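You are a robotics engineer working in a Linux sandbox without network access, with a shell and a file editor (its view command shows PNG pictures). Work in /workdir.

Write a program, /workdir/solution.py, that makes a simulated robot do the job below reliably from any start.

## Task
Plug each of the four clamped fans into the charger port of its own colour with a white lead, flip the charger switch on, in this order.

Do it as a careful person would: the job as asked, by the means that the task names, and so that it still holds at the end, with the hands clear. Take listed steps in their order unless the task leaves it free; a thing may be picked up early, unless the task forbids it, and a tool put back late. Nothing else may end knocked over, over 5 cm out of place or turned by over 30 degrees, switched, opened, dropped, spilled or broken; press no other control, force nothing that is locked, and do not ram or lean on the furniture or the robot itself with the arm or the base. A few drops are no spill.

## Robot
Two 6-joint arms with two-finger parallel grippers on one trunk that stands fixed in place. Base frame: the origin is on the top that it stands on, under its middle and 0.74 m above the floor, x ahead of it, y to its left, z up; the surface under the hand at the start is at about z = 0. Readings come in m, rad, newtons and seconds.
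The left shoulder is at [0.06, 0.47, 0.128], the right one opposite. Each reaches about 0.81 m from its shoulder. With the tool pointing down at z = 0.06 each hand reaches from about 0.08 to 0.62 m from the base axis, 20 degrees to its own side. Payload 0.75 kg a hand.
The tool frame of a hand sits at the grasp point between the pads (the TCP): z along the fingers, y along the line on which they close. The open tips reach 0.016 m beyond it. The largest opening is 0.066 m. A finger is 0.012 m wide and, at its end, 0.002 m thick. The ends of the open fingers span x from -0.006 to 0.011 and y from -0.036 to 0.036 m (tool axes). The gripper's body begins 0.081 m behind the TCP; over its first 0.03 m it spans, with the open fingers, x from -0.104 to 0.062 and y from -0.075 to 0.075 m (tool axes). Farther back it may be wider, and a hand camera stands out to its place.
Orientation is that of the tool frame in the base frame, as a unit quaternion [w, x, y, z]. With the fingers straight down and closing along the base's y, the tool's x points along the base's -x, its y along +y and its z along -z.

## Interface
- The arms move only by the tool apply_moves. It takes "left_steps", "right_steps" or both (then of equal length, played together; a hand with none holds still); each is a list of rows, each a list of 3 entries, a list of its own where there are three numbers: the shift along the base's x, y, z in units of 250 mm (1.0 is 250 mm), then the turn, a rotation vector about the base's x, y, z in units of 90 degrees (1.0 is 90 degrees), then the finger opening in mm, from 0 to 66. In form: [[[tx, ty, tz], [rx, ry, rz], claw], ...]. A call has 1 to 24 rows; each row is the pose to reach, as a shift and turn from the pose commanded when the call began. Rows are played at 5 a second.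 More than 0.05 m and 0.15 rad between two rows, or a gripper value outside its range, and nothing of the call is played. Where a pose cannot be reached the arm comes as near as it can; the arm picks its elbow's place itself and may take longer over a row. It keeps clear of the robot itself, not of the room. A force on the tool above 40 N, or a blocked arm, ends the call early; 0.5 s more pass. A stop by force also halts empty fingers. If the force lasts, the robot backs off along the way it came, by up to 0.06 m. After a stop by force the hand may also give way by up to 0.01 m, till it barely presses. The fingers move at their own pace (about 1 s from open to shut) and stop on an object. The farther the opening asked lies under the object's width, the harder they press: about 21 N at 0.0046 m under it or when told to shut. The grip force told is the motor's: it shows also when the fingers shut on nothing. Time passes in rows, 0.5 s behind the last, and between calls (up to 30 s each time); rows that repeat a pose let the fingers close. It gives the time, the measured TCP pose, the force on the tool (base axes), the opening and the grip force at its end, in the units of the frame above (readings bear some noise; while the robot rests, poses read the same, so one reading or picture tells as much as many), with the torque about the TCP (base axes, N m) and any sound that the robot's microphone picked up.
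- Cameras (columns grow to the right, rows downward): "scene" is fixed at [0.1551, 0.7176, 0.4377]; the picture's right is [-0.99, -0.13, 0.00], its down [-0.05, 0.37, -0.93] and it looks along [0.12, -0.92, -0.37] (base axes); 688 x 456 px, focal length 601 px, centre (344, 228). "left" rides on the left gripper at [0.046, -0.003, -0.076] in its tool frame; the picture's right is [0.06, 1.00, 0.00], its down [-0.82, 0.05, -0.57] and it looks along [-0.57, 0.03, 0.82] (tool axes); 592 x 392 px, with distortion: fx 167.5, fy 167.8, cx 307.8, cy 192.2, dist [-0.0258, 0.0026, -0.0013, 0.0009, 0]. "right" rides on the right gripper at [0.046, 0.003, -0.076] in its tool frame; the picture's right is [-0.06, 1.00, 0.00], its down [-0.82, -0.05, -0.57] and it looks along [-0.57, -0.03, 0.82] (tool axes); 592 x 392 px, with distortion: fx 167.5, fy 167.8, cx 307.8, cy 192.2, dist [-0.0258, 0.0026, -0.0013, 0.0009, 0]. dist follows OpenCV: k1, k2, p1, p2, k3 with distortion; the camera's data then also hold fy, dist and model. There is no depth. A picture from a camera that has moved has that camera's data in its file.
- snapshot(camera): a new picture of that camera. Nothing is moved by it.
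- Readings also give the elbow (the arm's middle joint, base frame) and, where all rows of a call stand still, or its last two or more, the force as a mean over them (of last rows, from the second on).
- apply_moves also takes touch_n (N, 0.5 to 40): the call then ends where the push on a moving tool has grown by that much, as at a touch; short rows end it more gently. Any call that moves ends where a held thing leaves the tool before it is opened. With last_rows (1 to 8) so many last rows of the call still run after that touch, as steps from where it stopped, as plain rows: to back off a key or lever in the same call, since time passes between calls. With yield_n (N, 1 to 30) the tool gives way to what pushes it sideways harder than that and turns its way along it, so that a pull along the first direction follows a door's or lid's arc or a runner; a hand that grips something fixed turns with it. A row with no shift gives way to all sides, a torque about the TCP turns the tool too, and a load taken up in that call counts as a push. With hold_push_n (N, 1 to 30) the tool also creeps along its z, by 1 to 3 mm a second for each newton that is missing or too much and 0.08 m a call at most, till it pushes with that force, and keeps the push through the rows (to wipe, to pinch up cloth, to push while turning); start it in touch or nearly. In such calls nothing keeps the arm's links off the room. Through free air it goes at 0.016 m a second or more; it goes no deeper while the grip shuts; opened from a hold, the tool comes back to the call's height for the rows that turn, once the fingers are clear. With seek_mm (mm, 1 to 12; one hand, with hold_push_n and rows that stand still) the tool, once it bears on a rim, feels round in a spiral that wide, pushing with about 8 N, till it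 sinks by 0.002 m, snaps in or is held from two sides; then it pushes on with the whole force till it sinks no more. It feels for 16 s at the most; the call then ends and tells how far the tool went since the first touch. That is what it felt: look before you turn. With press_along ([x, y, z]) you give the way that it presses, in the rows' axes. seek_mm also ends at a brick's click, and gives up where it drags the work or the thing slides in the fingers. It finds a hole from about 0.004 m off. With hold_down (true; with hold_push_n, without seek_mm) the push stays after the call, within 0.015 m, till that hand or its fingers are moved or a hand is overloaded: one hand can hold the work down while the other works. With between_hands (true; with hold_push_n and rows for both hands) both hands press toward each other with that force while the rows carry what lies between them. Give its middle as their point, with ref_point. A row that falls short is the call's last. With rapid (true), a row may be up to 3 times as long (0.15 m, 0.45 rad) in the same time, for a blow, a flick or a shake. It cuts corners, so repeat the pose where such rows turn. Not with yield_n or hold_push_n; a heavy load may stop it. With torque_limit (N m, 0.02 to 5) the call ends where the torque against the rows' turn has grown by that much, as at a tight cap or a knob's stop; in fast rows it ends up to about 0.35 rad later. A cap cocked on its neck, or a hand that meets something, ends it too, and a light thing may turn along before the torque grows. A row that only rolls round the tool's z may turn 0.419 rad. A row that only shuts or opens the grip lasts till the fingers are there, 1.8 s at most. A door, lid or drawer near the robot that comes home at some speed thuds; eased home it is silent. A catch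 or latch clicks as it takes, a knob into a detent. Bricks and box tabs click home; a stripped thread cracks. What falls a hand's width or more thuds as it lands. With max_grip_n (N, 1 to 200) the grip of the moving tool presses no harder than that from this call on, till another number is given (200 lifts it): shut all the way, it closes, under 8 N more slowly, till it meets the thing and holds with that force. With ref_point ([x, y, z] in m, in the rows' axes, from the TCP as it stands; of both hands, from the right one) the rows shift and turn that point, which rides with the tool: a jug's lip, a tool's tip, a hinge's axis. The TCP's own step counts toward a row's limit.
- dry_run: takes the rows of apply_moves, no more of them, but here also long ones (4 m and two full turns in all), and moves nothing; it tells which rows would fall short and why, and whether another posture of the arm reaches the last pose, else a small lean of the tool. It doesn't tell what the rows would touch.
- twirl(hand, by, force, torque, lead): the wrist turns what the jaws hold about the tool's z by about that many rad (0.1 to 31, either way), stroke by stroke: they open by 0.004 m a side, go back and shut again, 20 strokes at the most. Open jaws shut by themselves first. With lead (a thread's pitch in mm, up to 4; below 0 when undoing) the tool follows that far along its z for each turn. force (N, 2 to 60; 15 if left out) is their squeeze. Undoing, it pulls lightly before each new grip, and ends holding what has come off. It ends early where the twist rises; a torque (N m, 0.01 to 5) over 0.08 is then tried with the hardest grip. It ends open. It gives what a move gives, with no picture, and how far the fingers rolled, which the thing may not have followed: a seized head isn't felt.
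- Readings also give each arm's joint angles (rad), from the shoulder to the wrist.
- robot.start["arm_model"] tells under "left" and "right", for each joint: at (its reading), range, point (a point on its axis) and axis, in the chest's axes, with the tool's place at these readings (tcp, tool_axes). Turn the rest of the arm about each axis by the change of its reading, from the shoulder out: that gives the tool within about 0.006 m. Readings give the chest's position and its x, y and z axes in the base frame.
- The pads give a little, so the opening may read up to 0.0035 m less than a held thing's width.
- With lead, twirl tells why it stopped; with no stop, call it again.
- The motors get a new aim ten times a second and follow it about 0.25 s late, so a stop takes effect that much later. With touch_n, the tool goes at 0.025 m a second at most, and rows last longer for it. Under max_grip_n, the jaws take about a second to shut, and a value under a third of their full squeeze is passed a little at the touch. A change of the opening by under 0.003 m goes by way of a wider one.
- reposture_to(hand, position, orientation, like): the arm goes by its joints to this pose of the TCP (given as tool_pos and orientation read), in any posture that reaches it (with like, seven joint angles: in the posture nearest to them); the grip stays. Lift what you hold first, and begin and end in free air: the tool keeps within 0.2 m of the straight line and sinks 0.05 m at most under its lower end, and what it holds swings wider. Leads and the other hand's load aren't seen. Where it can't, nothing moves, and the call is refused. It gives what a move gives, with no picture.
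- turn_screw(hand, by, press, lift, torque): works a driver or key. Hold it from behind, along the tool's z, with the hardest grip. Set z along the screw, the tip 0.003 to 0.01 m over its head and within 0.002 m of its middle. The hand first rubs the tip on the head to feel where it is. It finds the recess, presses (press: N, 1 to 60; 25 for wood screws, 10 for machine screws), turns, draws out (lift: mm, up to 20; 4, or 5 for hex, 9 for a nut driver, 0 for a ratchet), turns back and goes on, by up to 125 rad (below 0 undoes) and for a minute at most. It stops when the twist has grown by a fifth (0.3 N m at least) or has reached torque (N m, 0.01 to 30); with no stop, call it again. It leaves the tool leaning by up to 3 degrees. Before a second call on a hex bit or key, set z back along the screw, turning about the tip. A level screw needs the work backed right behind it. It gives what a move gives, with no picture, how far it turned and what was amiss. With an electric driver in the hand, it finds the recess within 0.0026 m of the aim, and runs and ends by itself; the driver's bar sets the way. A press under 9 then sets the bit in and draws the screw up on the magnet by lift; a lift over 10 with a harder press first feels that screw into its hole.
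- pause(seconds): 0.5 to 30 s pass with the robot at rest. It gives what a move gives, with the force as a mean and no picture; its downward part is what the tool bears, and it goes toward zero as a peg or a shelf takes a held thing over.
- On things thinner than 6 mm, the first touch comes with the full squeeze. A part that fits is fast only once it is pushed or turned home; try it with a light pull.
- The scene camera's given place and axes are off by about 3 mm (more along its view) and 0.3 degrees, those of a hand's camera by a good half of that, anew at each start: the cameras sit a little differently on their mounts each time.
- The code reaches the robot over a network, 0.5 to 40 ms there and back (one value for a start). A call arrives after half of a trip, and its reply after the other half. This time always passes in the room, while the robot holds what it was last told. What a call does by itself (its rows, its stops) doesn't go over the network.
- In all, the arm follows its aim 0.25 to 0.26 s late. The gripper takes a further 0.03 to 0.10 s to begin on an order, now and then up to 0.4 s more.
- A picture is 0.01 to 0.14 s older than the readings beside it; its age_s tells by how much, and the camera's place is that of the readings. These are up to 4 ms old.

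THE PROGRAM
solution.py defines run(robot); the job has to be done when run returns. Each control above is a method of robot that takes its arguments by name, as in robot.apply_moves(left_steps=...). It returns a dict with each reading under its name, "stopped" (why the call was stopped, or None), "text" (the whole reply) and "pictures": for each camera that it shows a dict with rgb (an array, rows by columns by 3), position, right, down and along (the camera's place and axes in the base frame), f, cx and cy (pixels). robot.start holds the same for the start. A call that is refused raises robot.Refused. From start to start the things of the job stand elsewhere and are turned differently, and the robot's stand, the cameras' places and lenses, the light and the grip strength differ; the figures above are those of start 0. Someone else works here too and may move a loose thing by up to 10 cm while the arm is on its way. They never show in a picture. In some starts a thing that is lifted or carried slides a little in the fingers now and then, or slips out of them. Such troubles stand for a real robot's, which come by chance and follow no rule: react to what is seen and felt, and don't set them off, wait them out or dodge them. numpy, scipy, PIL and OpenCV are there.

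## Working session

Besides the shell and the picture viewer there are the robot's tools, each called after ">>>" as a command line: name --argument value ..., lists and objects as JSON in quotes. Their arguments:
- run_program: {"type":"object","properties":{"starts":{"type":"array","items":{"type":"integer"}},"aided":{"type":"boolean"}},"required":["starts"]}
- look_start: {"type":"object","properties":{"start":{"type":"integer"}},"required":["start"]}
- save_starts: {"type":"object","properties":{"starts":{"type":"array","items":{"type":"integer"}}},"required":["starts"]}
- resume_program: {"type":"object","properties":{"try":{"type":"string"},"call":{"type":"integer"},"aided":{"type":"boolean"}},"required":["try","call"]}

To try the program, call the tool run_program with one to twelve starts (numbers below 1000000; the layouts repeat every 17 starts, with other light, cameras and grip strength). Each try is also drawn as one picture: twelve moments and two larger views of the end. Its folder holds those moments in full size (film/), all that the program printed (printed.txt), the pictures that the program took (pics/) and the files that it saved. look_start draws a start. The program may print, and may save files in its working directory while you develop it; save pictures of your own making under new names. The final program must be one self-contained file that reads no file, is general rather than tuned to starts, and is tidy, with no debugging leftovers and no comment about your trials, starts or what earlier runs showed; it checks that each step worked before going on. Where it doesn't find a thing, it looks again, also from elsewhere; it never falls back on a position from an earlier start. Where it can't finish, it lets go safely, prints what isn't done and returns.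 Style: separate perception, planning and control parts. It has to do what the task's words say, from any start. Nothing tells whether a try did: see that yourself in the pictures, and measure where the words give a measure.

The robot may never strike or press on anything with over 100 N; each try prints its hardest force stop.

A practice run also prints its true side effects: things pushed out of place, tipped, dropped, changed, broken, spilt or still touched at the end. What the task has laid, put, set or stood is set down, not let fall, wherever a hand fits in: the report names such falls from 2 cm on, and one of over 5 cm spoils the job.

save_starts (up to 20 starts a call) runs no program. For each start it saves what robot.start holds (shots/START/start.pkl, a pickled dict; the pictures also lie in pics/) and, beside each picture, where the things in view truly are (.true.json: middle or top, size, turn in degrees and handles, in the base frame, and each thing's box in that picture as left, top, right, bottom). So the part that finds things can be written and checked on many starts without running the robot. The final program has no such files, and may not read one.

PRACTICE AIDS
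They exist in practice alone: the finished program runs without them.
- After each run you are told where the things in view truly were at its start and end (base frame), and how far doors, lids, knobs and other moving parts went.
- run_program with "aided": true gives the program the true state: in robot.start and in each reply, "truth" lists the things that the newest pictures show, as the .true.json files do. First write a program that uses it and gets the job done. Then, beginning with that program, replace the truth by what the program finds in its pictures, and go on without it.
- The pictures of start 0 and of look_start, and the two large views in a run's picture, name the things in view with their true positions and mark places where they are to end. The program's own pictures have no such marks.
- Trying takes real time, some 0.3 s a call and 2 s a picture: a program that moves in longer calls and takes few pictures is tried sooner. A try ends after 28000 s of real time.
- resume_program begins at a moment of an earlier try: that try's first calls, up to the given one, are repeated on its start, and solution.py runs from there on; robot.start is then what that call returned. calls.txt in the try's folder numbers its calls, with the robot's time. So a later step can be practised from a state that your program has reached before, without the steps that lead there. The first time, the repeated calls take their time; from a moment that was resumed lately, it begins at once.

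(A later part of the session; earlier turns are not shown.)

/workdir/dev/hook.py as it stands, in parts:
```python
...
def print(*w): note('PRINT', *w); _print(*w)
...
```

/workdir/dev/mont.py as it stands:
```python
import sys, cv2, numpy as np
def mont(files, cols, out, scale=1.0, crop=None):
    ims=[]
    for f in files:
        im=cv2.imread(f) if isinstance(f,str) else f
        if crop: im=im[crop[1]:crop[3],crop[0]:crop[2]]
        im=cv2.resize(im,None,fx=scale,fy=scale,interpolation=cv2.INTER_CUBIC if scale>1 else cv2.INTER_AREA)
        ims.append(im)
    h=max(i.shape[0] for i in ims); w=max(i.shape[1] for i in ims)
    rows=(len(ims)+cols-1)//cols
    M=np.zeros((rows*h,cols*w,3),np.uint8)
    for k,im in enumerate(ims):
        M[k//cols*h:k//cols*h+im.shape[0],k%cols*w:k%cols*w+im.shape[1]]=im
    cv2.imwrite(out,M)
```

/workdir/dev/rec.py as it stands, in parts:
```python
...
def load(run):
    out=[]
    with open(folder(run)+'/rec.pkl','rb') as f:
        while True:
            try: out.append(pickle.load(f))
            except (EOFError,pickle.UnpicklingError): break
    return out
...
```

```bash
cd /workdir; cat src/80_job.py; cat dev/hook.py dev/build.py dev/lg.sh dev/pics.py dev/grab.py dev/tab.py dev/t_tab.py dev/rec.py dev/ed.py
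```

```text
# ======================================================================================
# Control: the job
# ======================================================================================

def note(*words):
    pass


class Job:
    ROUNDS = 30
    # Where the plug's tip is aimed in one attempt after another: mm beside and over the middle.
    AIMS = ((0, 0), (0, 0), (0, 2), (0, -2), (1.8, 0), (-1.8, 0), (0, 3.5), (0, -3.5))

    def __init__(self, robot):
        start = robot.start
        chest = pose(nearest_rotation(np.array(start["chest axes"]).T), start["chest position"])
        self.calibration = Calibration({side: Kinematics(start["arm_model"][side], chest) for side in SIDES})
        self.eyes = Eyes(robot, self.calibration)
        self.arms = {side: Arm(robot, side, self.calibration) for side in SIDES}
        self.leads = [Lead({}, {}, set()) for _ in COLOURS]
        self.planner = Planner(self.calibration, self.leads)
        self.resting = set()
        self.switched_on = False

    # ---- moving about

    def rest(self, side):
        if side not in self.resting:
            self.arms[side].rise()
            self.arms[side].travel(self.planner.rest[side], opening=66.0)
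            self.resting.add(side)

    def go(self, side, hand, opening=66.0):
        """Bring one hand to a pose in free air, with the other one out of the way."""
        self.rest(SIDES[1 - SIDES.index(side)])
        self.resting.discard(side)
        self.arms[side].rise()
        self.arms[side].travel(hand, opening=opening)
        return self.arms[side]

    # ---- looking

    def find_rig(self):
        """Find the charger and the fans, and calibrate each arm on them."""
        calibration = self.calibration
        for side in SIDES[::-1]:
            for hand in self.planner.first_views(side):
                pictures = [self.eyes.search(self.go(side, hand))]
                if pictures[0].agreed:
                    break
            else:
                raise Trouble(f"the {side} camera doesn't find the charger")
            pictures += [self.eyes.search(self.go(*view)) for view in self.planner.rig_views((0.2, 0.0), (side,))]
            self.eyes.measure_mount(side, pictures)
        for view in self.planner.rig_views((0.28, 0.14, 0.38), SIDES):
            if len(calibration.confirmed) < len(calibration.THINGS):
                self.eyes.search(self.go(*view))
        missing = [name for name in calibration.THINGS if name not in calibration.confirmed]
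        if missing:
            raise Trouble(f"these were not found: {', '.join(missing)}")
        calibration.anchor()

    def take_views(self, views):
        active = [side for side in SIDES if side not in self.resting]
        views = sorted(views, key=lambda view: (view[0] not in active, view[0]))
        return [self.eyes.look(self.go(*view)) for view in views]

    def survey(self):
        """Look at the table, from more places while a plug is missing or none is easy to take.

        Give the next step, if there is one, and the table's map.
        """
        places = [lead.places.get(kind) for lead in self.leads for kind in lead.loose()]
        nearby = None if any(place is None for place in places) else places
        pictures, step = [], None
        for around, aside in ((nearby, 0.0), (None, 0.09), (None, -0.09)):
            pictures += self.take_views(self.planner.table_views(around, aside))
            table = self.eyes.read_table(pictures, self.leads)
            note("survey", [(lead.colour, [k.name for k in lead.seated], {k.name[0]: (p.at[:2].round(3).tolist(), round(np.degrees(heading_of(p.pose))), round(float(p.quality), 2)) for k, p in lead.plugs.items()}) for lead in self.leads])
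            complete = all(len(lead.plugs) == len(lead.loose()) for lead in self.leads)
            step = self.planner.next_step(table)
            if complete and step and (aside or self.planner.is_easy(step, table)):
                break
        return step, table

    def check_seats(self):
        """Look at all of the sockets; a plug that isn't home counts as loose again."""
        pictures = self.take_views(self.planner.rig_views((0.2, 0.0), SIDES))
        for arm in self.arms.values():
            arm.heard_pop = False
        for lead in self.leads:
            for kind in tuple(lead.seated):
                if not self.eyes.shows_seated(pictures, lead.colour, kind) and not self.look_at_seat(lead.colour, kind):
                    print(f"The {kind.name} is not in the {lead.colour} socket.")
                    lead.seated.remove(kind)

    def look_at_seat(self, colour, kind):
        """Whether a close look, from one side or another, shows the plug home in its socket."""
        return any(self.eyes.shows_seated([self.eyes.look(self.go(*view))], colour, kind)
                   for view in self.planner.close_views(self.calibration.seat(colour, kind)))

    # ---- handling a plug

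    def find_again(self, arm, plug, slack, turns=(0.0,)):
        """A new picture of a lying plug, and the plug as it shows there."""
        picture = self.eyes.look(arm)
        fit = best_fit(fit_lying_plug(picture, plug.kind, plug.pose @ on_table(0, 0, turn), slack) for turn in turns)
        note(" fit", round(fit.share, 2), (untwist(inverse(plug.pose) @ fit.pose) * 1000).round(1))
        if fit.share < 0.42:
            raise Trouble(f"the {plug.kind.name} is no longer where it was seen")
        return picture, Plug(plug.kind, fit.pose, fit.share)

    def pick_up(self, plug, grip, goals, table):
        """Take a plug from the table, with a grip that can bring it to the goals."""
        kind = plug.kind
        arm = self.go(grip.side, shift(z=HOVER) @ level(plug.pose, kind) @ hold_of(kind, grip))
        picture, plug = self.find_again(arm, plug, 5 * MM, (0.0,) if kind is CABLE else (0.0, np.pi))
        grips = self.planner.grips(plug, [*table.pictures, picture], goals, (grip.side,))
        if not grips:
            raise Trouble(f"the {kind.name} can't be taken where it lies now")
        grip = grips[0][1]
        note(" grip", round(grips[0][0], 2), grip)
        hand = level(plug.pose, kind) @ hold_of(kind, grip)
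        arm.move(shift(z=0.8 * HOVER) @ hand, shift(z=18 * MM) @ hand, step=0.012,
                 opening=2 * (kind.half_width + grip.room))
        _, plug = self.find_again(arm, plug, 3 * MM)
        self.lower(arm, level(plug.pose, kind) @ hold_of(kind, grip), 0.8 if kind is CABLE else 1.3)
        arm.set_fingers(0.0)
        note(" shut", arm.width, arm.force)
        hold = Hold(arm, kind, between_fingers(inverse(arm.hand) @ plug.pose), level(plug.pose, kind))
        if not hold.firm():
            raise Trouble(f"the fingers shut to {arm.width / MM:.1f} mm, which is not the {kind.name} alone")
        if kind is not CABLE:
            hold.pose = self.eyes.held_plug(arm, kind, hold.pose)
        return hold

    @staticmethod
    def lower(arm, hand, within):
        """Bring the open fingers down beside a plug, to within so many mm of their height."""
        arm.settle(shift(z=10.5 * MM) @ hand, FINGER_END, 1.5, 3.0)
        arm.nudge(shift(z=4.5 * MM) @ hand, FINGER_END)
        arm.settle(hand, FINGER_END, 1.6, within)
        note(" down", (arm.miss(hand, FINGER_END) * 1000).round(1), arm.force)
        if arm.miss(hand, FINGER_END)[2] < -3.5 * MM:
            raise Trouble("the fingers don't come down to the table")

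    def carry_to(self, hold, goal):
        stops = self.planner.way(hold.plug, goal, hold.kind)
        reply = hold.arm.move(*map(hold.hand_for, stops), step=0.018)
        note(" carried", hold.arm.width, hold.arm.force, reply["stopped"])
        if reply["stopped"] or not hold.firm():
            raise Trouble(f"carrying the {hold.kind.name} ended early: {reply['stopped'] or 'it left the fingers'}")

    def lay_down(self, hold, place):
        self.carry_to(hold, shift(z=0.014) @ place)
        hold.arm.nudge(hold.hand_for(shift(z=6 * MM) @ place), FINGER_END)
        hold.arm.settle(hold.hand_for(shift(z=1 * MM) @ place), FINGER_END, 3.0, 1.5)
        hold.arm.let_go()

    def plug_in(self, hold, colour):
        """Bring the held plug to its socket and push it till it snaps home."""
        arm, kind = hold.arm, hold.kind

        def tip_at(depth, off):
            """The plug's pose with its tip so deep in the socket and so far off its middle (mm)."""
            return self.calibration.socket(colour, kind) @ shift(*np.array([depth, *off]) * MM - plug_tip(kind))

        self.carry_to(hold, tip_at(-30, (0, 0)))
        for off in self.AIMS:
            arm.move(hold.hand_for(tip_at(-18, off)), step=0.006)
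            hold.pose = self.eyes.held_plug(arm, kind, hold.pose)
            for depth in (-11, -6):
                arm.nudge(hold.hand_for(tip_at(depth, off)), hold.tip)
            hold.pose = self.eyes.held_plug(arm, kind, hold.pose)
            arm.nudge(hold.hand_for(tip_at(-3.5, off)), hold.tip)
            arm.settle(hold.hand_for(tip_at(-1.5, off)), hold.tip, 0.9, 0.9)
            note(" aim", off, (carry(inverse(self.calibration.socket(colour, kind)) @ arm.hand, hold.tip) / MM).round(1))
            if self.push(hold, self.calibration.socket(colour, kind)):
                arm.let_go()
                return
            if not hold.firm():
                raise Trouble(f"the {kind.name} left the fingers at its socket")
        raise Trouble(f"the {kind.name} doesn't go into the {colour} socket")

    def push(self, hold, socket):
        """Push the held plug on, step by step, till it snaps home; else draw it back."""
        arm, way = hold.arm, socket[:3, 0]

        def depth():
            return carry(inverse(socket) @ arm.hand, hold.tip)[0] / MM

        hand, first_depth, first_force = arm.hand, depth(), arm.force @ way
        for travel in np.arange(4.0, 32.0, 3.0):
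            reply = arm.move(shift(*travel * MM * way) @ hand, step=0.0016, learn=False)
            force, lag = first_force - arm.force @ way, travel - (depth() - first_depth)
            note("  push", travel, round(depth(), 1), round(force, 1), heard(reply, "snap"))
            if heard(reply, "snap"):
                if force < 18 and not reply["stopped"]:
                    arm.move(shift(*(travel + 3) * MM * way) @ hand, step=0.0016, learn=False)
                    note("  push", travel, round(depth(), 1), round(first_force - arm.force @ way, 1), False)
                return True
            if reply["stopped"] or lag > 7.0 and force > (26 if depth() > 3.2 else 14):
                break
        arm.move(shift(*-(depth() + 26) * MM * way) @ arm.hand, step=0.004)
        return False

    def do(self, step, table):
        """Take a plug to its socket or its place; on trouble it is put back on the table."""
        lead, kind = step.lead, step.kind
        goals = self.planner.way_in(step.colour, kind) if step.place is None else self.planner.way_down(step.place)
        lead.shifts += step.place is not None
        hold = self.pick_up(step.taken, step.grip, goals, table)
        try:
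            if step.place is None:
                self.plug_in(hold, step.colour)
            else:
                self.lay_down(hold, step.place)
        except Trouble:
            lead.places[kind] = (hold.origin if hold.firm() else hold.plug)[:3, 3]
            if hold.firm():
                self.lay_down(hold, hold.origin)
            raise
        lead.places[kind] = (self.calibration.seat(step.colour, kind) if step.place is None else step.place)[:3, 3]
        if step.place is None:
            if not (self.eyes.shows_seated([self.eyes.look(hold.arm)], step.colour, kind)
                    or self.look_at_seat(step.colour, kind)):
                raise Trouble(f"the {kind.name} has not stayed in the {step.colour} socket")
            lead.colour = step.colour
            lead.seated.add(kind)
            lead.shifts = 0

    def connect_fans(self):
        for _ in range(self.ROUNDS):
            if any(arm.heard_pop for arm in self.arms.values()) or not any(lead.loose() for lead in self.leads):
                self.check_seats()
            if not any(lead.loose() for lead in self.leads):
                return
            step, table = self.survey()
            if step is None:
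                raise Trouble("no plug lies where it can be taken")
            note("STEP", step.colour, step.kind.name, step.taken.kind.name, step.taken.at.round(3), step.grip, None if step.place is None else step.place[:3, 3].round(3))
            try:
                self.do(step, table)
            except Trouble as trouble:
                print(f"Trying again: {trouble}")
                step.lead.failures += 1
                self.arms[step.grip.side].let_go()
        raise Trouble("too many attempts have failed")

    # ---- the switch

    def see_switch(self, near):
        """The rocker's place and whether it is on, from the first view near a place that shows it."""
        for view in self.planner.close_views(near):
            seen = read_switch(self.eyes.look(self.go(*view)), self.calibration.thing("charger"))
            if seen:
                return seen
        return None

    def press_switch(self, rocker):
        """Press the rocker's far end with the shut fingertips till it clicks."""
        corner = np.array(FINGER_TIP_REAR) * MM
        side, hand = self.planner.pressing(rocker @ shift(0.6 * ROCKER_HALF[0] * MM, 0, ROCKER_HEIGHT * MM), corner)
        arm = self.go(side, shift(z=0.03) @ hand, opening=0.0)
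        self.eyes.look(arm)
        arm.nudge(shift(z=0.013) @ hand, corner)
        arm.settle(shift(z=0.007) @ hand, corner, 1.5, 1.5)
        start, first_force = arm.hand, arm.force[2]
        for travel in np.arange(3.0, 22.0, 2.0):
            reply = arm.move(shift(z=-travel * MM) @ start, step=0.0016, learn=False)
            note("  press", travel, (arm.miss(hand, corner) * -1000).round(1), arm.force, "click" in reply["text"])
            if heard(reply, "click") or reply["stopped"] or arm.force[2] - first_force > 18:
                break
        arm.move(shift(z=0.035) @ arm.hand, step=0.008)

    def switch_on(self):
        charger = self.calibration.thing("charger")
        halves = (charger @ shift(0.05, y, CHARGER_HEIGHT * MM) for y in (-0.045, 0.045))
        seen = next(filter(None, map(self.see_switch, halves)), None)
        for _ in range(3):
            if seen is None:
                raise Trouble("the charger's switch doesn't show")
            self.press_switch(seen[0])
            seen = self.see_switch(seen[0] @ shift(z=ROCKER_HEIGHT * MM))
            if seen and seen[1]:
                self.switched_on = True
                return
        raise Trouble("the switch doesn't stay on")

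    # ---- the end

    def clear_hands(self):
        for side in SIDES:
            if self.arms[side].opening == 0:
                self.arms[side].let_go()
            self.rest(side)

    def left_undone(self):
        connected = {lead.colour for lead in self.leads if not lead.loose()}
        undone = [f"the {colour} fan is not connected" for colour in COLOURS if colour not in connected]
        return undone + ([] if self.switched_on else ["the charger is not switched on"])


def run(robot):
    job = Job(robot)
    for stage in ((job.find_rig, job.connect_fans, job.switch_on), (job.clear_hands,)):
        try:
            for step in stage:
                step()
        except (Trouble, robot.Refused) as trouble:
            print(f"Stopped: {trouble}")
    undone = job.left_undone()
    print(f"Not done: {'; '.join(undone)}." if undone else "All four fans are connected and the charger is on.")
# ---- development hook: records every call
import pickle as _pickle, traceback as _tb, time as _time
np.set_printoptions(suppress=True, linewidth=200)
class _Recorder:
    def __init__(s, robot):
        s._r = robot; s.start = robot.start; s.Refused = robot.Refused; s.calls = []; s.last = robot.start
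        s._f = open('rec.pkl', 'wb'); s._dump('start', {}, robot.start); s.n = 0
    def _dump(s, name, kw, reply):
        r = dict(reply)
        if r.get('pictures'):
            r['pictures'] = {k: dict(v, rgb=cv2.imencode('.png', v['rgb'], [cv2.IMWRITE_PNG_COMPRESSION, 1])[1]) for k, v in r['pictures'].items()}
        _pickle.dump((name, kw, r), s._f); s._f.flush()
    def __getattr__(s, name):
        f = getattr(s._r, name)
        def call(**kw):
            s.n += 1
            try: reply = f(**kw)
            except s.Refused as e:
                s._dump(name, kw, {'refused': str(e)}); raise
            s._dump(name, kw, reply); s.last = reply
            return reply
        return call
_log = open('log.txt', 'w', buffering=1); _rec = [None]
def note(*w): _print(_rec[0].n if _rec[0] else '', *w, file=_log)
_print = print
def print(*w): note('PRINT', *w); _print(*w)
_inner = run
def run(robot):
    t = _time.time(); r = _rec[0] = _Recorder(robot)
    try: _inner(r)
    except Exception: print(_tb.format_exc()[-1500:])
    print('calls', r.n, 'real s', round(_time.time() - t), 'cpu', round(_time.process_time()))
"""build.py [final | EXPERIMENT.py]: concatenate src/*.py into solution.py"""
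import sys,glob
def source(): return ''.join(open(f).read() for f in sorted(glob.glob('/workdir/src/*.py')))
if __name__=='__main__':
    text=source(); arg=sys.argv[1] if len(sys.argv)>1 else None
    if arg!='final':
        if arg: text+='\n\n'+open(arg).read()
        text+='\n\n'+open('/workdir/dev/hook.py').read()
    open('/workdir/solution.py','w').write(text); compile(text,'solution.py','exec'); print('built',len(text.splitlines()),'lines')
#!/bin/bash
# lg.sh RUN [from] [to]: compact log
sed -e 's/np.float64//g' -e "s/Grip(side=//; s/lean=(\([0-9.]\{4\}\)[0-9]*)/\1/; s/along=//; s/clear=//; s/room=//" -e "s/ plug//g" -e "s/[][()',]//g" /workdir/runs/$1/log.txt | awk -v a=${2:-0} -v b=${3:-99999} '$1+0>=a && $1+0<=b' | awk '{ if ($2=="push") {printf "%s", (p? " |":$1" push") " "$4"/"$5 ($6=="True"?" SNAP":""); p=1} else { if(p) print ""; p=0; print } } END{print ""}' | tr -s ' ' | cut -c1-${W:-230}
"""pics.py RUN "[call numbers or None]" cols scale [crop]: montage of recorded pictures -> view/a.png"""
import sys; sys.path.insert(0,'/workdir/dev')
from rec import *
from mont import mont
R=load(sys.argv[1]); idx=eval(sys.argv[2]); cols=int(sys.argv[3]); sc=float(sys.argv[4]); crop=eval(sys.argv[5]) if len(sys.argv)>5 else None
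allp=[i for i,c in enumerate(R) if c[0]=='snapshot']
if idx is None: idx=allp
elif isinstance(idx,slice): idx=allp[idx]
idx=[min(allp,key=lambda k:abs(k-i)) for i in idx]
ims=[]
for i in idx:
    im=list(thaw(R[i][2])['pictures'].values())[0]['rgb'][:,:,::-1].copy()
    if crop: im=im[crop[1]:crop[3],crop[0]:crop[2]].copy()
    im=cv2.resize(im,None,fx=sc,fy=sc,interpolation=cv2.INTER_CUBIC if sc>1 else cv2.INTER_AREA)
    cv2.putText(im,f'{i}',(5,18),0,0.6,(0,255,255),2); ims.append(im)
mont(ims,cols,'/workdir/view/a.png'); print(idx)
"""grab.py RUN...: replay runs with the sources in SRC (default src) and pickle each survey's state -> /tmp/tables/RUN_N.pkl"""
import sys,os,copy; sys.path.insert(0,'/workdir/dev')
import glob,build
src=os.environ.get('SRC','/workdir/src')
build.source=lambda: ''.join(open(f).read() for f in sorted(glob.glob(src+'/*.py')))
from rec import *
os.makedirs('/workdir/tables',exist_ok=True)
for run in sys.argv[1:]:
    g=module(); rb=Replay(run); read=g['Eyes'].read_table
    def read2(s,pictures,leads):
        c=s.calibration
        state=dict(n=rb.n,state=c.state.copy(),ports=c.ports,mounts=dict(c.mounts),start={k:v for k,v in rb.rec[0][2].items() if k!='pictures'},
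          pics=[dict(rgb=cv2.imencode('.png',np.clip(p.image,0,255).astype(np.uint8))[1],pose=p.pose,hand=p.hand,opening=p.opening,side=p.side,focal=p.focal,centre=p.centre,dist=p.distortion) for p in pictures],
          leads=[dict(places={k.name:v for k,v in l.places.items()},plugs={k.name:(p.pose,p.quality) for k,p in l.plugs.items()},seated=[k.name for k in l.seated],colour=l.colour) for l in leads])
        pickle.dump(state,open(f'/workdir/tables/{run}_{rb.n:03d}.pkl','wb')); return read(s,pictures,leads)
    g['Eyes'].read_table=read2
    try: g['run'](rb)
    except End as e: print(run,e)
"""restore a grabbed survey"""
import sys,os; sys.path.insert(0,'/workdir/dev')
from rec import *
from mont import mont
g=module(); globals().update({k:v for k,v in g.items() if not k.startswith('__')})
def restore(name):
    s=pickle.load(open(f'/workdir/tables/{name}.pkl','rb')); st=s['start']
    chest=pose(nearest_rotation(np.array(st['chest axes']).T),st['chest position'])
    c=Calibration({side:Kinematics(st['arm_model'][side],chest) for side in SIDES}); c.state=s['state']; c.ports=s['ports']; c.mounts=s['mounts']
    pics=[]
    for d in s['pics']:
        p=Picture(dict(rgb=cv2.imdecode(d['rgb'],1),right=(1,0,0),down=(0,1,0),along=(0,0,1),position=(0,0,0),f=d['focal'][0],fy=d['focal'][1],cx=d['centre'][0],cy=d['centre'][1],dist=d['dist']),np.ones(3))
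        p.pose,p.hand,p.opening,p.side=d['pose'],d['hand'],d['opening'],d['side']; pics.append(p)
    K={'wide':WIDE,'narrow':NARROW,'wide plug':WIDE,'narrow plug':NARROW}
    leads=[Lead({K[k]:v for k,v in l['places'].items()},{K[k]:Plug(K[k],*v) for k,v in l['plugs'].items()},{K[k] for k in l['seated']},l['colour']) for l in s['leads']]
    eyes=Eyes.__new__(Eyes); eyes.calibration=c
    return eyes,pics,leads,Planner(c,leads)
def canvas(table,sc=1.5):
    im=np.zeros(table.seen.shape+(3,),np.float32)
    for k,p in enumerate(table.pictures): im=np.where((table.source==k)[...,None],p.sample(p.image,table.points,cv2.INTER_LINEAR),im)
    im=np.ascontiguousarray(np.clip(im*table.seen[...,None],0,255).astype(np.uint8)[::-1,::-1,::-1]); H,W=im.shape[:2]
    im=cv2.resize(im,None,fx=sc,fy=sc,interpolation=cv2.INTER_CUBIC)
    def px(p):
        c=(np.asarray(p)[...,:2]-table.low)/table.CELL; return np.round(np.stack([W-1-c[...,1]+.5,H-1-c[...,0]+.5],-1)*sc).astype(np.int32)
    def box(T,col,w=8,l=13): cv2.polylines(im,[px(carry(T,np.array([(-l,-w,0),(l,-w,0),(l+8,0,0),(l,w,0),(-l,w,0)])*MM))],True,col,1,cv2.LINE_AA)
    return im,px,box
"""t_tab.py names...: read the table, plan the next step, draw"""
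import sys,time; sys.path.insert(0,'/workdir/dev')
from tab import *
g['note']=print
ims=[]
for name in sys.argv[1:]:
    t=time.time(); eyes,pics,leads,planner=restore(name); table=eyes.read_table(pics,leads); t1=time.time()
    step=planner.next_step(table); im,px,box=canvas(table,float(os.environ.get('S',1.0)))
    for lead,col in zip(leads,((0,0,255),(255,0,255),(0,255,255),(255,128,0))):
        for p in lead.plugs.values():
            box(p.pose,col,p.kind.half_width+3); cv2.putText(im,f'{p.kind.name[0]}{p.quality:.2f}',tuple(px(p.at)+(10,-14)),0,0.4,col,1)
    if step:
        box(step.taken.pose,(0,255,0),12,6)
        if step.place is not None: box(step.place,(255,255,0),12,6)
    print(name,round(t1-t,1),round(time.time()-t1,1),step and (step.colour,step.kind.name,step.taken.kind.name,tuple(step.grip),step.place is not None))
    cv2.putText(im,name,(5,15),0,0.5,(0,255,255),1); ims.append(im)
mont(ims,2,'/workdir/view/a.png')
"""load recordings / replay them"""
import pickle,cv2,numpy as np,sys,glob
sys.path.insert(0,'/workdir/dev')
import build
np.set_printoptions(suppress=True,linewidth=200)
def folder(run):
    return run if run.startswith('/') else glob.glob(f'/workdir/runs/{run}')[0]
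def load(run):
    out=[]
    with open(folder(run)+'/rec.pkl','rb') as f:
        while True:
            try: out.append(pickle.load(f))
            except (EOFError,pickle.UnpicklingError): break
    return out
def thaw(r):
    r=dict(r)
    if r.get('pictures'): r['pictures']={k:dict(v,rgb=cv2.imdecode(v['rgb'],1)) for k,v in r['pictures'].items()}
    return r
class End(BaseException): pass
class Replay:
    class Refused(Exception): pass
    def __init__(s,run,stop=None):
        s.rec=load(run); s.start=s.last=thaw(s.rec[0][2]); s.n=0; s.stop=stop or len(s.rec)-1
    def __getattr__(s,name):
        def call(**kw):
            if s.n>=s.stop: raise End('end')
            s.n+=1; nm,k,r=s.rec[s.n]
            if nm!=name: raise End(f'diverged at {s.n}: {nm} vs {name}')
            if 'refused' in r: raise s.Refused(r['refused'])
            s.last=thaw(r); return s.last
        return call
def module(extra=None):
    g={'__name__':'sol'}; text=build.source()+('\n\n'+open(extra).read() if extra else '')
    open('/tmp/sol_dev.py','w').write(text); exec(compile(text,'/tmp/sol_dev.py','exec'),g); return g
def edit(name,*pairs):
    p=f'/workdir/src/{name}.py'; s=open(p).read()
    for a,b in pairs:
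        if isinstance(a,tuple):
            i=s.index(a[0]); j=s.index(a[1],i) if a[1] else len(s); s=s[:i]+b+s[j:]
        else:
            assert s.count(a)==1,(name,a,s.count(a)); s=s.replace(a,b)
    open(p,'w').write(s)
```

```bash
cd /workdir; export OMP_NUM_THREADS=1 OPENBLAS_NUM_THREADS=1; W=260 dev/lg.sh 015_start6 0 300; S=1.0 python dev/t_tab.py $(ls tables | grep 015_start6 | sed 's/.pkl//' | head -4); ls tables | grep 015_
```

```text
27 survey None {n: 0.352 0.215 -24 0.94 w: 0.317 0.133 -23 0.91} None {n: 0.385 -0.063 5 0.9 w: 0.393 -0.154 4 0.91} None {n: 0.44 -0.384 37 0.9 w: 0.385 -0.311 37 0.88} None {n: 0.404 -0.195 5 0.83 w: 0.395 -0.105 6 0.89}
27 pull 1.6
27 pull 3.6
27 pull 2.6
27 pull 4.4
40 survey None {n: 0.352 0.215 -24 0.94 w: 0.317 0.133 -23 0.91} None {n: 0.385 -0.064 4 0.86 w: 0.393 -0.154 5 0.92} None {n: 0.44 -0.384 37 0.86 w: 0.385 -0.311 37 0.88} None {n: 0.403 -0.194 5 0.91 w: 0.395 -0.105 6 0.91}
40 pull 0.7
40 STEP pink narrow narrow 0.403 -0.194 0.004 right 0.20 -3 1.3 4.5 None
43 fit 0.84 -0.7 -0.2 0.4 27.4 16.5 4.7
43 grip 0.0 right 0.20 -3 1.3 4.5
45 fit 0.82 -0.5 -0. 0.4 -4.8 -4.2 -0.8
48 down 0.1 -0.4 -0.3 2.3 1.8 3.2
49 shut 0.0115 -1.5 -0.6 5.7
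50 held 0.77 0.2 0.1 -24.9 240
51 carried 0.0115 -2.9 -1.4 1.7 None
53 held 0.81 0.1 -0. -3.7 327
56 held 0.93 -0.1 -0.1 25.6 341
58 aim 0 0 -1.5 -0.2 0.1
59 push 0.7/10.2 | 2.4/14.9 | 3.5/16.6 | 6.6/19.6 SNAP
66 seat pink narrow 0.87 -0.2 0.5 0.4 -5.2 9.5 -0.6
80 survey None {n: 0.353 0.215 -23 0.94 w: 0.317 0.133 -24 0.93} None {n: 0.386 -0.063 5 0.91 w: 0.393 -0.154 4 0.91} None {n: 0.441 -0.383 37 0.89 w: 0.386 -0.311 37 0.88} pink narrow {w: 0.396 -0.106 14 0.89}
80 pull 3.0
93 survey None {n: 0.352 0.215 -24 0.94 w: 0.317 0.133 -23 0.9} None {n: 0.385 -0.064 4 0.85 w: 0.393 -0.154 5 0.92} None {n: 0.441 -0.383 37 0.88 w: 0.386 -0.311 37 0.88} pink narrow {w: 0.396 -0.106 14 0.91}
93 pull 1.0
93 STEP pink wide cable 0.346 -0.12 0.002 right 0.20 -3 0.4 4.5 0.308 -0.133 0.002
95 fit 0.97 -0. 0.7 0. 0. -0.1 31.7
95 grip 0.0 right 0.20 -3 0.4 4.5
97 fit 0.98 -0. 0. -0.1 -0. -0.1 5.7
100 down -0. -0. -0.4 0.4 1.5 6.7
101 shut 0.0022 -0.6 -0.3 9.6
102 carried 0.0026 4.6 7.3 -1.7 None
121 survey None {n: 0.353 0.215 -24 0.94 w: 0.317 0.133 -23 0.93} None {n: 0.386 -0.063 5 0.91 w: 0.393 -0.154 6 0.9} None {n: 0.44 -0.384 37 0.9 w: 0.386 -0.312 38 0.87} pink narrow {w: 0.36 -0.119 22 0.9}
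121 pull 2.2
121 pull 1.9
134 survey None {n: 0.352 0.215 -24 0.94 w: 0.316 0.133 -23 0.9} None {n: 0.385 -0.064 4 0.84 w: 0.393 -0.154 5 0.9} None {n: 0.44 -0.384 37 0.86 w: 0.386 -0.312 38 0.87} pink narrow {w: 0.359 -0.118 21 0.92}
134 STEP pink wide wide 0.359 -0.118 0.005 right 0.34 -3 1.3 4.5 None
136 fit 0.84 -0.9 0.1 0.5 -1.8 27.7 0.4
136 grip 0.21 right 0.34 -3 1.3 4.5
138 fit 0.81 -1.3 -0.2 0.5 1.7 4.6 -0.3
141 down -1.7 -0.9 -1. 0.5 2.1 3.2
142 shut 0.0158 0.7 0.6 3.3
143 held 0.65 0.1 -0.2 -80.2 93
143 slid 0.7 4. -0. 0.2 -3. -66.8 -17.7
144 carried 0.0158 1.7 2.2 2.7 None
146 held 0.85 0.7 -0.2 30. 236
149 held 0.86 -0. -0. 4.7 280
152 aim 0 0 -0.9 0.5 0.6
153 push -0.2/7.2 | 0.2/13.2 | 0.6/17.6
158 held 0.86 0.2 -0.1 -19.7 232
161 held 0.87 0.1 -0.1 -3.8 267
165 aim 0 0 -1.6 -0.8 -0.4
166 push -0.7/17.4 | 1.6/18.2 | 2.3/19.1 | 3.0/21.4
172 held 0.83 0.1 0.1 -38.6 258
175 held 0.82 -0.1 0. -0.9 254
177 aim 0 2 -2.1 0.9 2.4
178 push -0.3/-0.6 | 1.2/2.9 | 2.3/7.1 | 3.7/9.1 | 7.5/7.2 SNAP | 8.4/13.1
187 seat pink wide 0.75 -0. 0.4 0.4 -7.2 9.9 20.9
201 survey None {n: 0.353 0.215 -24 0.95 w: 0.317 0.133 -24 0.92} None {n: 0.385 -0.064 5 0.85 w: 0.393 -0.154 4 0.91} None {n: 0.44 -0.384 38 0.89 w: 0.386 -0.312 38 0.87} pink narrow wide {}
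201 pull 3.0
201 pull 2.7
201 pull 5.2
201 STEP yellow narrow narrow 0.385 -0.064 0.004 right 0.20 -3 4.4 4.5 0.351 -0.001 0.004
204 fit 0.85 -0.8 0.1 0.5 55.4 16.7 0.6
204 grip 0.0 right 0.20 -3 1.3 4.5
206 fit 0.82 -0.5 0.1 0.4 -6.3 -1. -5.5
209 down -1.1 -1. -1. -4.6 -7. 0.9
210 shut 0.012 -4.2 -7.8 0.8
211 held 0.73 0.2 -0. -24.4 218
212 carried 0.012 4.4 0.3 3.4 None
228 seat pink narrow 0.0 0. 0. 0. 0. 0. 0.
231 seat pink narrow 0.0 0. 0. 0. 0. 0. 0.
234 seat pink narrow 0.0 0. 0. 0. 0. 0. 0.
236 seat pink narrow 0.0 0. 0. 0. 0. 0. 0.
236 PRINT The narrow is not in the pink socket.
236 seat pink wide 0.73 -1.8 0.6 -0. 8.9 -18.3 -22.1
249 survey None {n: 0.353 0.215 -24 0.94 w: 0.317 0.133 -24 0.92} None {n: 0.355 -0.001 11 0.8 w: 0.393 -0.153 -1 0.8} None {n: 0.44 -0.384 37 0.9 w: 0.386 -0.312 37 0.88} pink wide {n: 0.43 -0.19 -45 0.78}
249 pull 4.8
249 pull 1.6
249 STEP yellow narrow narrow 0.355 -0.001 0.004 left 0.20 -7 1.3 4.5 None
251 fit 0.76 -0.8 0.1 0.3 7.7 6.1 -13.2
251 grip 0.0 left 0.20 -3 1.3 4.5
253 fit 0.72 -0.3 -0. 0.2 -6.2 7.3 1. 
259 down -0.1 -1.2 -0.2 4.7 -11.3 -0.9
260 shut 0.012 5.6 -10.9 -0.4
261 held 0.47 0.8 0.2 -43.4 151
261 slid 0.51 -0.3 0.1 0.9 -0.5 -91.8 8.5
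262 carried 0.0119 -1.2 1.5 1. None
264 held 0.49 0.5 0. 15.5 349
264 slid 0.51 0.5 0. -0. -3.3 16.6 14.7
267 held 0.47 -0.2 -0. 5.6 380
267 slid 0.48 0. 0.1 -0.5 0.8 -26.1 1.6
270 aim 0 0 -2. 0. -0.2
271 push 0.9/2.8 | 1.9/4.6 | 2.6/9.4 | 4.0/12.6 | 7.6/14.0 SNAP | 7.6/14.8
280 seat yellow narrow 0.95 -0.1 -0.4 0.2 3. 17.3 3.6
290 seat yellow narrow 0.93 -0.3 -0.4 0. 0.5 -8.8 -8.6
290 seat pink wide 0.06 -0.6 -0.2 -0. 1.8 -0.9 9. 
292 seat pink wide 0.0 0. 0. 0. 0. 0. 0.
295 seat pink wide 0.0 0. 0. 0. 0. 0. 0.
299 seat pink wide 0.05 2.2 -0. 0. 0.4 1.6 -3.2
299 PRINT The wide is not in the pink socket.

 pull 1.6
 pull 3.7
 pull 2.7
 pull 4.4
015_start6_027 17.1 50.7 ('pink', 'narrow plug', 'cable', ('right', np.float64(0.20943951023931956), -3, 0.4, 4.5), True)
 pull 0.7
015_start6_040 19.8 13.6 ('pink', 'narrow plug', 'narrow plug', ('right', np.float64(0.20943951023931956), -3, 1.3, 4.5), False)
 pull 3.0
015_start6_080 5.7 6.0 ('pink', 'wide plug', 'cable', ('right', np.float64(0.20943951023931956), -3, 0.4, 4.5), True)
 pull 1.0
015_start6_093 7.2 8.0 ('pink', 'wide plug', 'cable', ('right', np.float64(0.20943951023931956), -3, 0.4, 4.5), True)
015_start11_027.pkl
015_start11_040.pkl
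015_start11_053.pkl
015_start11_108.pkl
015_start11_121.pkl
015_start11_134.pkl
015_start11_178.pkl
015_start11_191.pkl
015_start11_204.pkl
015_start11_269.pkl
015_start11_282.pkl
015_start11_295.pkl
015_start11_338.pkl
015_start6_027.pkl
015_start6_040.pkl
015_start6_080.pkl
015_start6_093.pkl
015_start6_121.pkl
015_start6_134.pkl
015_start6_201.pkl
015_start6_249.pkl
015_start6_313.pkl
015_start6_354.pkl
015_start6_383.pkl
015_start6_396.pkl
015_start6_437.pkl
015_start6_450.pkl
015_start6_479.pkl
015_start6_492.pkl
015_start6_535.pkl
015_start6_548.pkl
015_start6_579.pkl
015_start6_592.pkl
015_start6_649.pkl
015_start6_666.pkl
015_start6_683.pkl
015_start6_700.pkl
015_start6_752.pkl
015_start6_783.pkl
015_start6_796.pkl
015_start6_845.pkl
015_start6_858.pkl
015_start6_871.pkl
```

View /workdir/view/a.png

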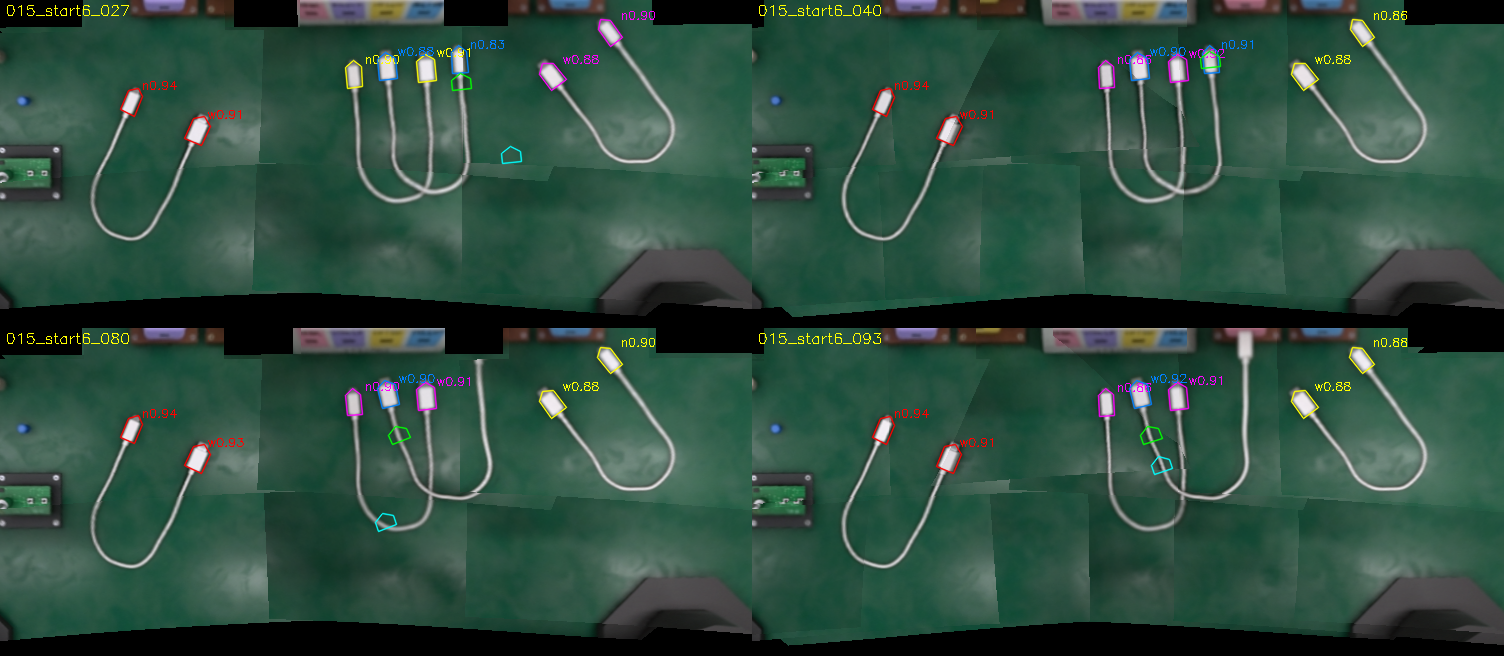

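```bash
cd /workdir; export OMP_NUM_THREADS=1 OPENBLAS_NUM_THREADS=1; top -bn1 | head -12; S=1.0 python dev/t_tab.py 015_start6_201 015_start6_249 015_start6_313 015_start6_354; cp view/a.png view/b.png; python dev/pics.py 015_start6 "[198,204,211,220,228,251,261,264,280]" 3 0.85
```

```text
top - 20:56:07 up  3:47,  0 users,  load average: 0.91, 1.16, 1.03
Tasks: 73 total, 1 running, 72 sleep, 0 d-sleep, 0 stopped, 0 zombie
%Cpu(s):  0.0 us,  0.0 sy,  0.0 ni, 93.3 id,  2.2 wa,  0.0 hi,  0.0 si,  4.4 st 
MiB Mem :   3991.8 total,   3374.8 free,    357.8 used,    486.3 buff/cache     
MiB Swap:      0.0 total,      0.0 free,      0.0 used.   3633.9 avail Mem 

  PID USER      PR  NI    VIRT    RES    SHR S  %CPU  %MEM     TIME+ COMMAND
  442 root      20   0   21340  15616   5536 S   4.9   0.4   1:15.77 python3.13
    1 root      10 -10   68324  13556   9992 S   0.0   0.3   1:30.02 process_a+
    2 root      20   0       0      0      0 S   0.0   0.0   0:00.01 kthreadd
    3 root      20   0       0      0      0 S   0.0   0.0   0:00.00 pool_work+
    4 root       0 -20       0      0      0 I   0.0   0.0   0:00.00 kworker/R+
 pull 3.0
 pull 2.7
 pull 5.2
015_start6_201 4.9 30.9 ('yellow', 'narrow plug', 'narrow plug', ('right', np.float64(0.20943951023931956), -3, 4.4, 4.5), True)
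 pull 3.9
015_start6_249 11.9 4.1 ('pink', 'narrow plug', 'cable', ('right', np.float64(0.20943951023931956), -3, 0.4, 4.5), True)
 pull 2.6
015_start6_313 7.3 12.4 ('yellow', 'wide plug', 'wide plug', ('right', np.float64(0.20943951023931956), -7, 1.3, 3.0), False)
 pull 2.4
 pull 2.7
 pull 4.8
015_start6_354 7.1 23.4 ('purple', 'wide plug', 'wide plug', ('left', np.float64(0.20943951023931956), -3, 1.3, 4.5), True)
[199, 204, 211, 221, 228, 251, 261, 264, 280]
```

View /workdir/view/b.png

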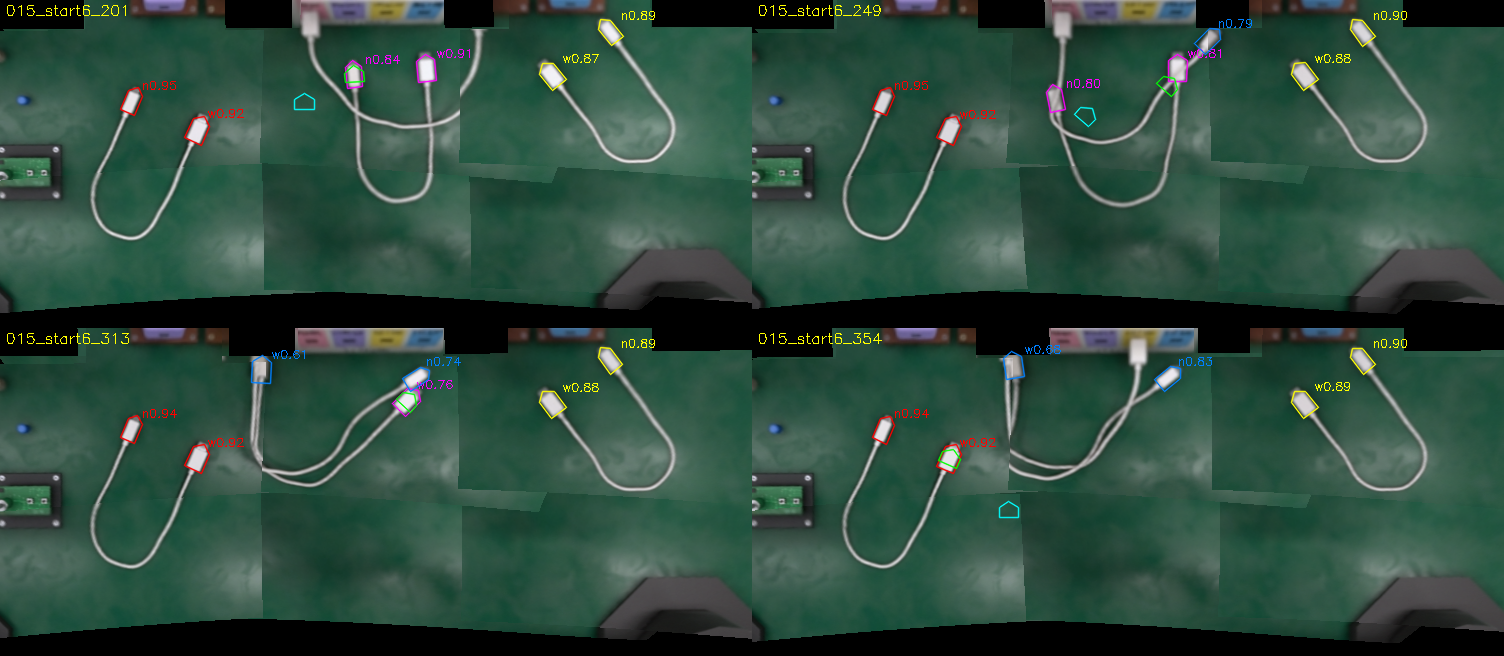

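View /workdir/view/a.png

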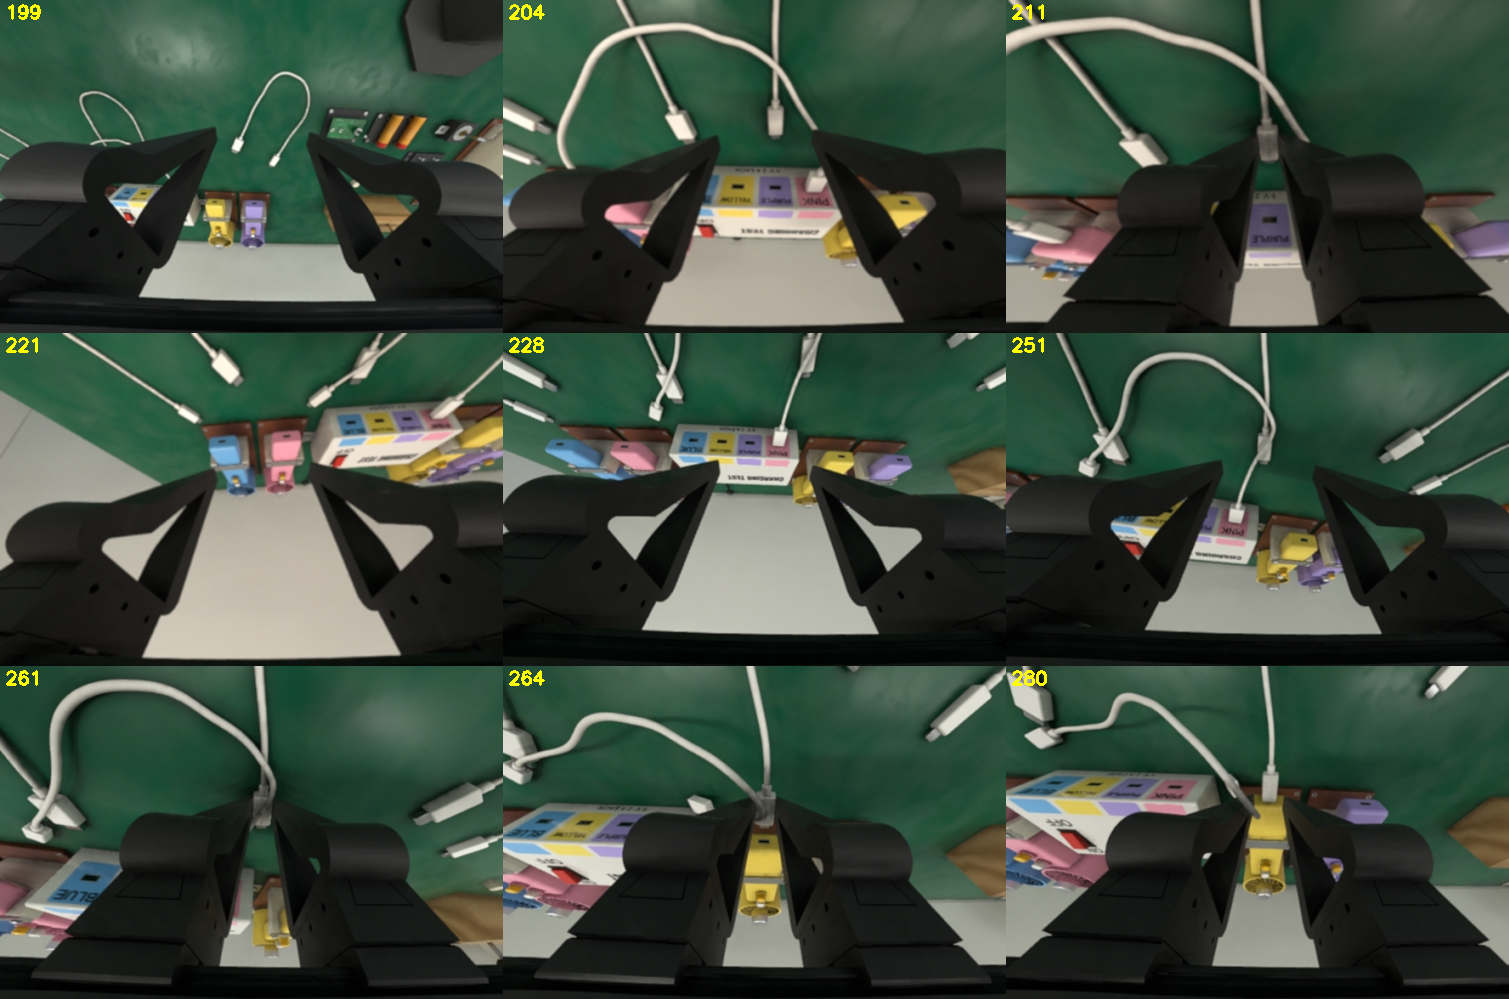

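```bash
cd /workdir; ls shots | tr '\n' ' '; ls shots/6 shots/6/pics 2>/dev/null; python - <<'E'
import json,glob
f=sorted(glob.glob('/workdir/shots/6/**/*.true.json',recursive=True))
print(f)
d=json.load(open(f[-1]))
d=d if isinstance(d,list) else d.get('things',d)
for t in d[:40]: print(json.dumps(t)[:210])
E
```

```text
0 1 10 11 12 13 14 15 16 2 3 4 5 6 7 8 9 shots/6:
pics
start.pkl

shots/6/pics:
000_left.json
000_left.png
000_left.true.json
000_right.json
000_right.png
000_right.true.json
000_scene.json
000_scene.png
000_scene.true.json
['/workdir/shots/6/pics/000_left.true.json', '/workdir/shots/6/pics/000_right.true.json', '/workdir/shots/6/pics/000_scene.true.json']
{"name": "charging lead", "centre": [0.242, 0.215, 0.002], "corners": [[0.181, 0.21, 0.002], [0.297, 0.142, 0.005], [0.334, 0.224, 0.005], [0.21, 0.262, 0.002]], "top_z": 0.005, "box": [235, 363, 376, 446]}
{"name": "wide plug", "centre": [0.315, 0.134, 0.005], "size": [0.017, 0.01, 0.042], "yaw": -114.0, "tilt": 90, "foot_top_z": [0.0, 0.01], "box": [261, 350, 291, 369]}
{"name": "narrow plug", "centre": [0.35, 0.217, 0.005], "size": [0.013, 0.009, 0.04], "yaw": -114.0, "tilt": 90, "foot_top_z": [0.0, 0.009], "box": [209, 387, 237, 406]}
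{"name": "charging lead", "centre": [0.287, -0.115, 0.002], "corners": [[0.237, -0.088, 0.002], [0.235, -0.148, 0.002], [0.37, -0.154, 0.005], [0.364, -0.064, 0.005]], "top_z": 0.005, "box": [288, 263, 379, 294
{"name": "wide plug", "centre": [0.389, -0.152, 0.005], "size": [0.017, 0.01, 0.042], "yaw": -86.0, "tilt": 90, "foot_top_z": [0.0, 0.01], "box": [275, 259, 300, 268]}
{"name": "narrow plug", "centre": [0.381, -0.063, 0.005], "size": [0.013, 0.009, 0.04], "yaw": -86.0, "tilt": 90, "foot_top_z": [0.0, 0.009], "box": [263, 282, 288, 291]}
{"name": "charging lead", "centre": [0.297, -0.158, 0.003], "corners": [[0.252, -0.127, 0.005], [0.25, -0.195, 0.003], [0.381, -0.195, 0.005], [0.373, -0.106, 0.005]], "top_z": 0.005, "box": [290, 254, 375, 281
{"name": "wide plug", "centre": [0.392, -0.104, 0.005], "size": [0.017, 0.01, 0.042], "yaw": -85.0, "tilt": 90, "foot_top_z": [0.0, 0.01], "box": [264, 270, 290, 280]}
{"name": "narrow plug", "centre": [0.399, -0.194, 0.005], "size": [0.013, 0.009, 0.04], "yaw": -85.0, "tilt": 90, "foot_top_z": [0.0, 0.009], "box": [278, 251, 301, 258]}
{"name": "charging lead", "centre": [0.329, -0.406, 0.002], "corners": [[0.273, -0.403, 0.002], [0.308, -0.462, 0.002], [0.42, -0.394, 0.005], [0.366, -0.322, 0.005]], "top_z": 0.005, "box": [309, 212, 358, 232
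{"name": "wide plug", "centre": [0.381, -0.311, 0.005], "size": [0.017, 0.01, 0.042], "yaw": -53.0, "tilt": 90, "foot_top_z": [0.0, 0.01], "box": [305, 228, 326, 237]}
{"name": "narrow plug", "centre": [0.434, -0.383, 0.005], "size": [0.013, 0.009, 0.04], "yaw": -53.0, "tilt": 90, "foot_top_z": [0.0, 0.009], "box": [291, 216, 309, 223]}
{"name": "charger switch", "centre": [0.503, -0.143, 0.064], "moves": "turns", "axis": [0.0, 1.0, 0.0], "pivot": [0.504, -0.143, 0.063], "now": -0.0, "shut_open": [0.0, 24.0], "box": [213, 224, 229, 232]}
{"name": "blue key", "centre": [0.353, 0.35, 0.006], "size": [0.011, 0.011, 0.011], "yaw": -90.0, "tilt": 0, "foot_top_z": [0.0, 0.011]}
{"name": "control board", "centre": [0.263, 0.345, 0.032], "size": [0.064, 0.04, 0.035], "yaw": -90.0, "tilt": 0, "foot_top_z": [0.014, 0.049]}
{"name": "corner cap", "centre": [0.41, 0.385, 0.006], "size": [0.016, 0.016, 0.012], "yaw": -90.0, "tilt": 0, "foot_top_z": [0.0, 0.013]}
```

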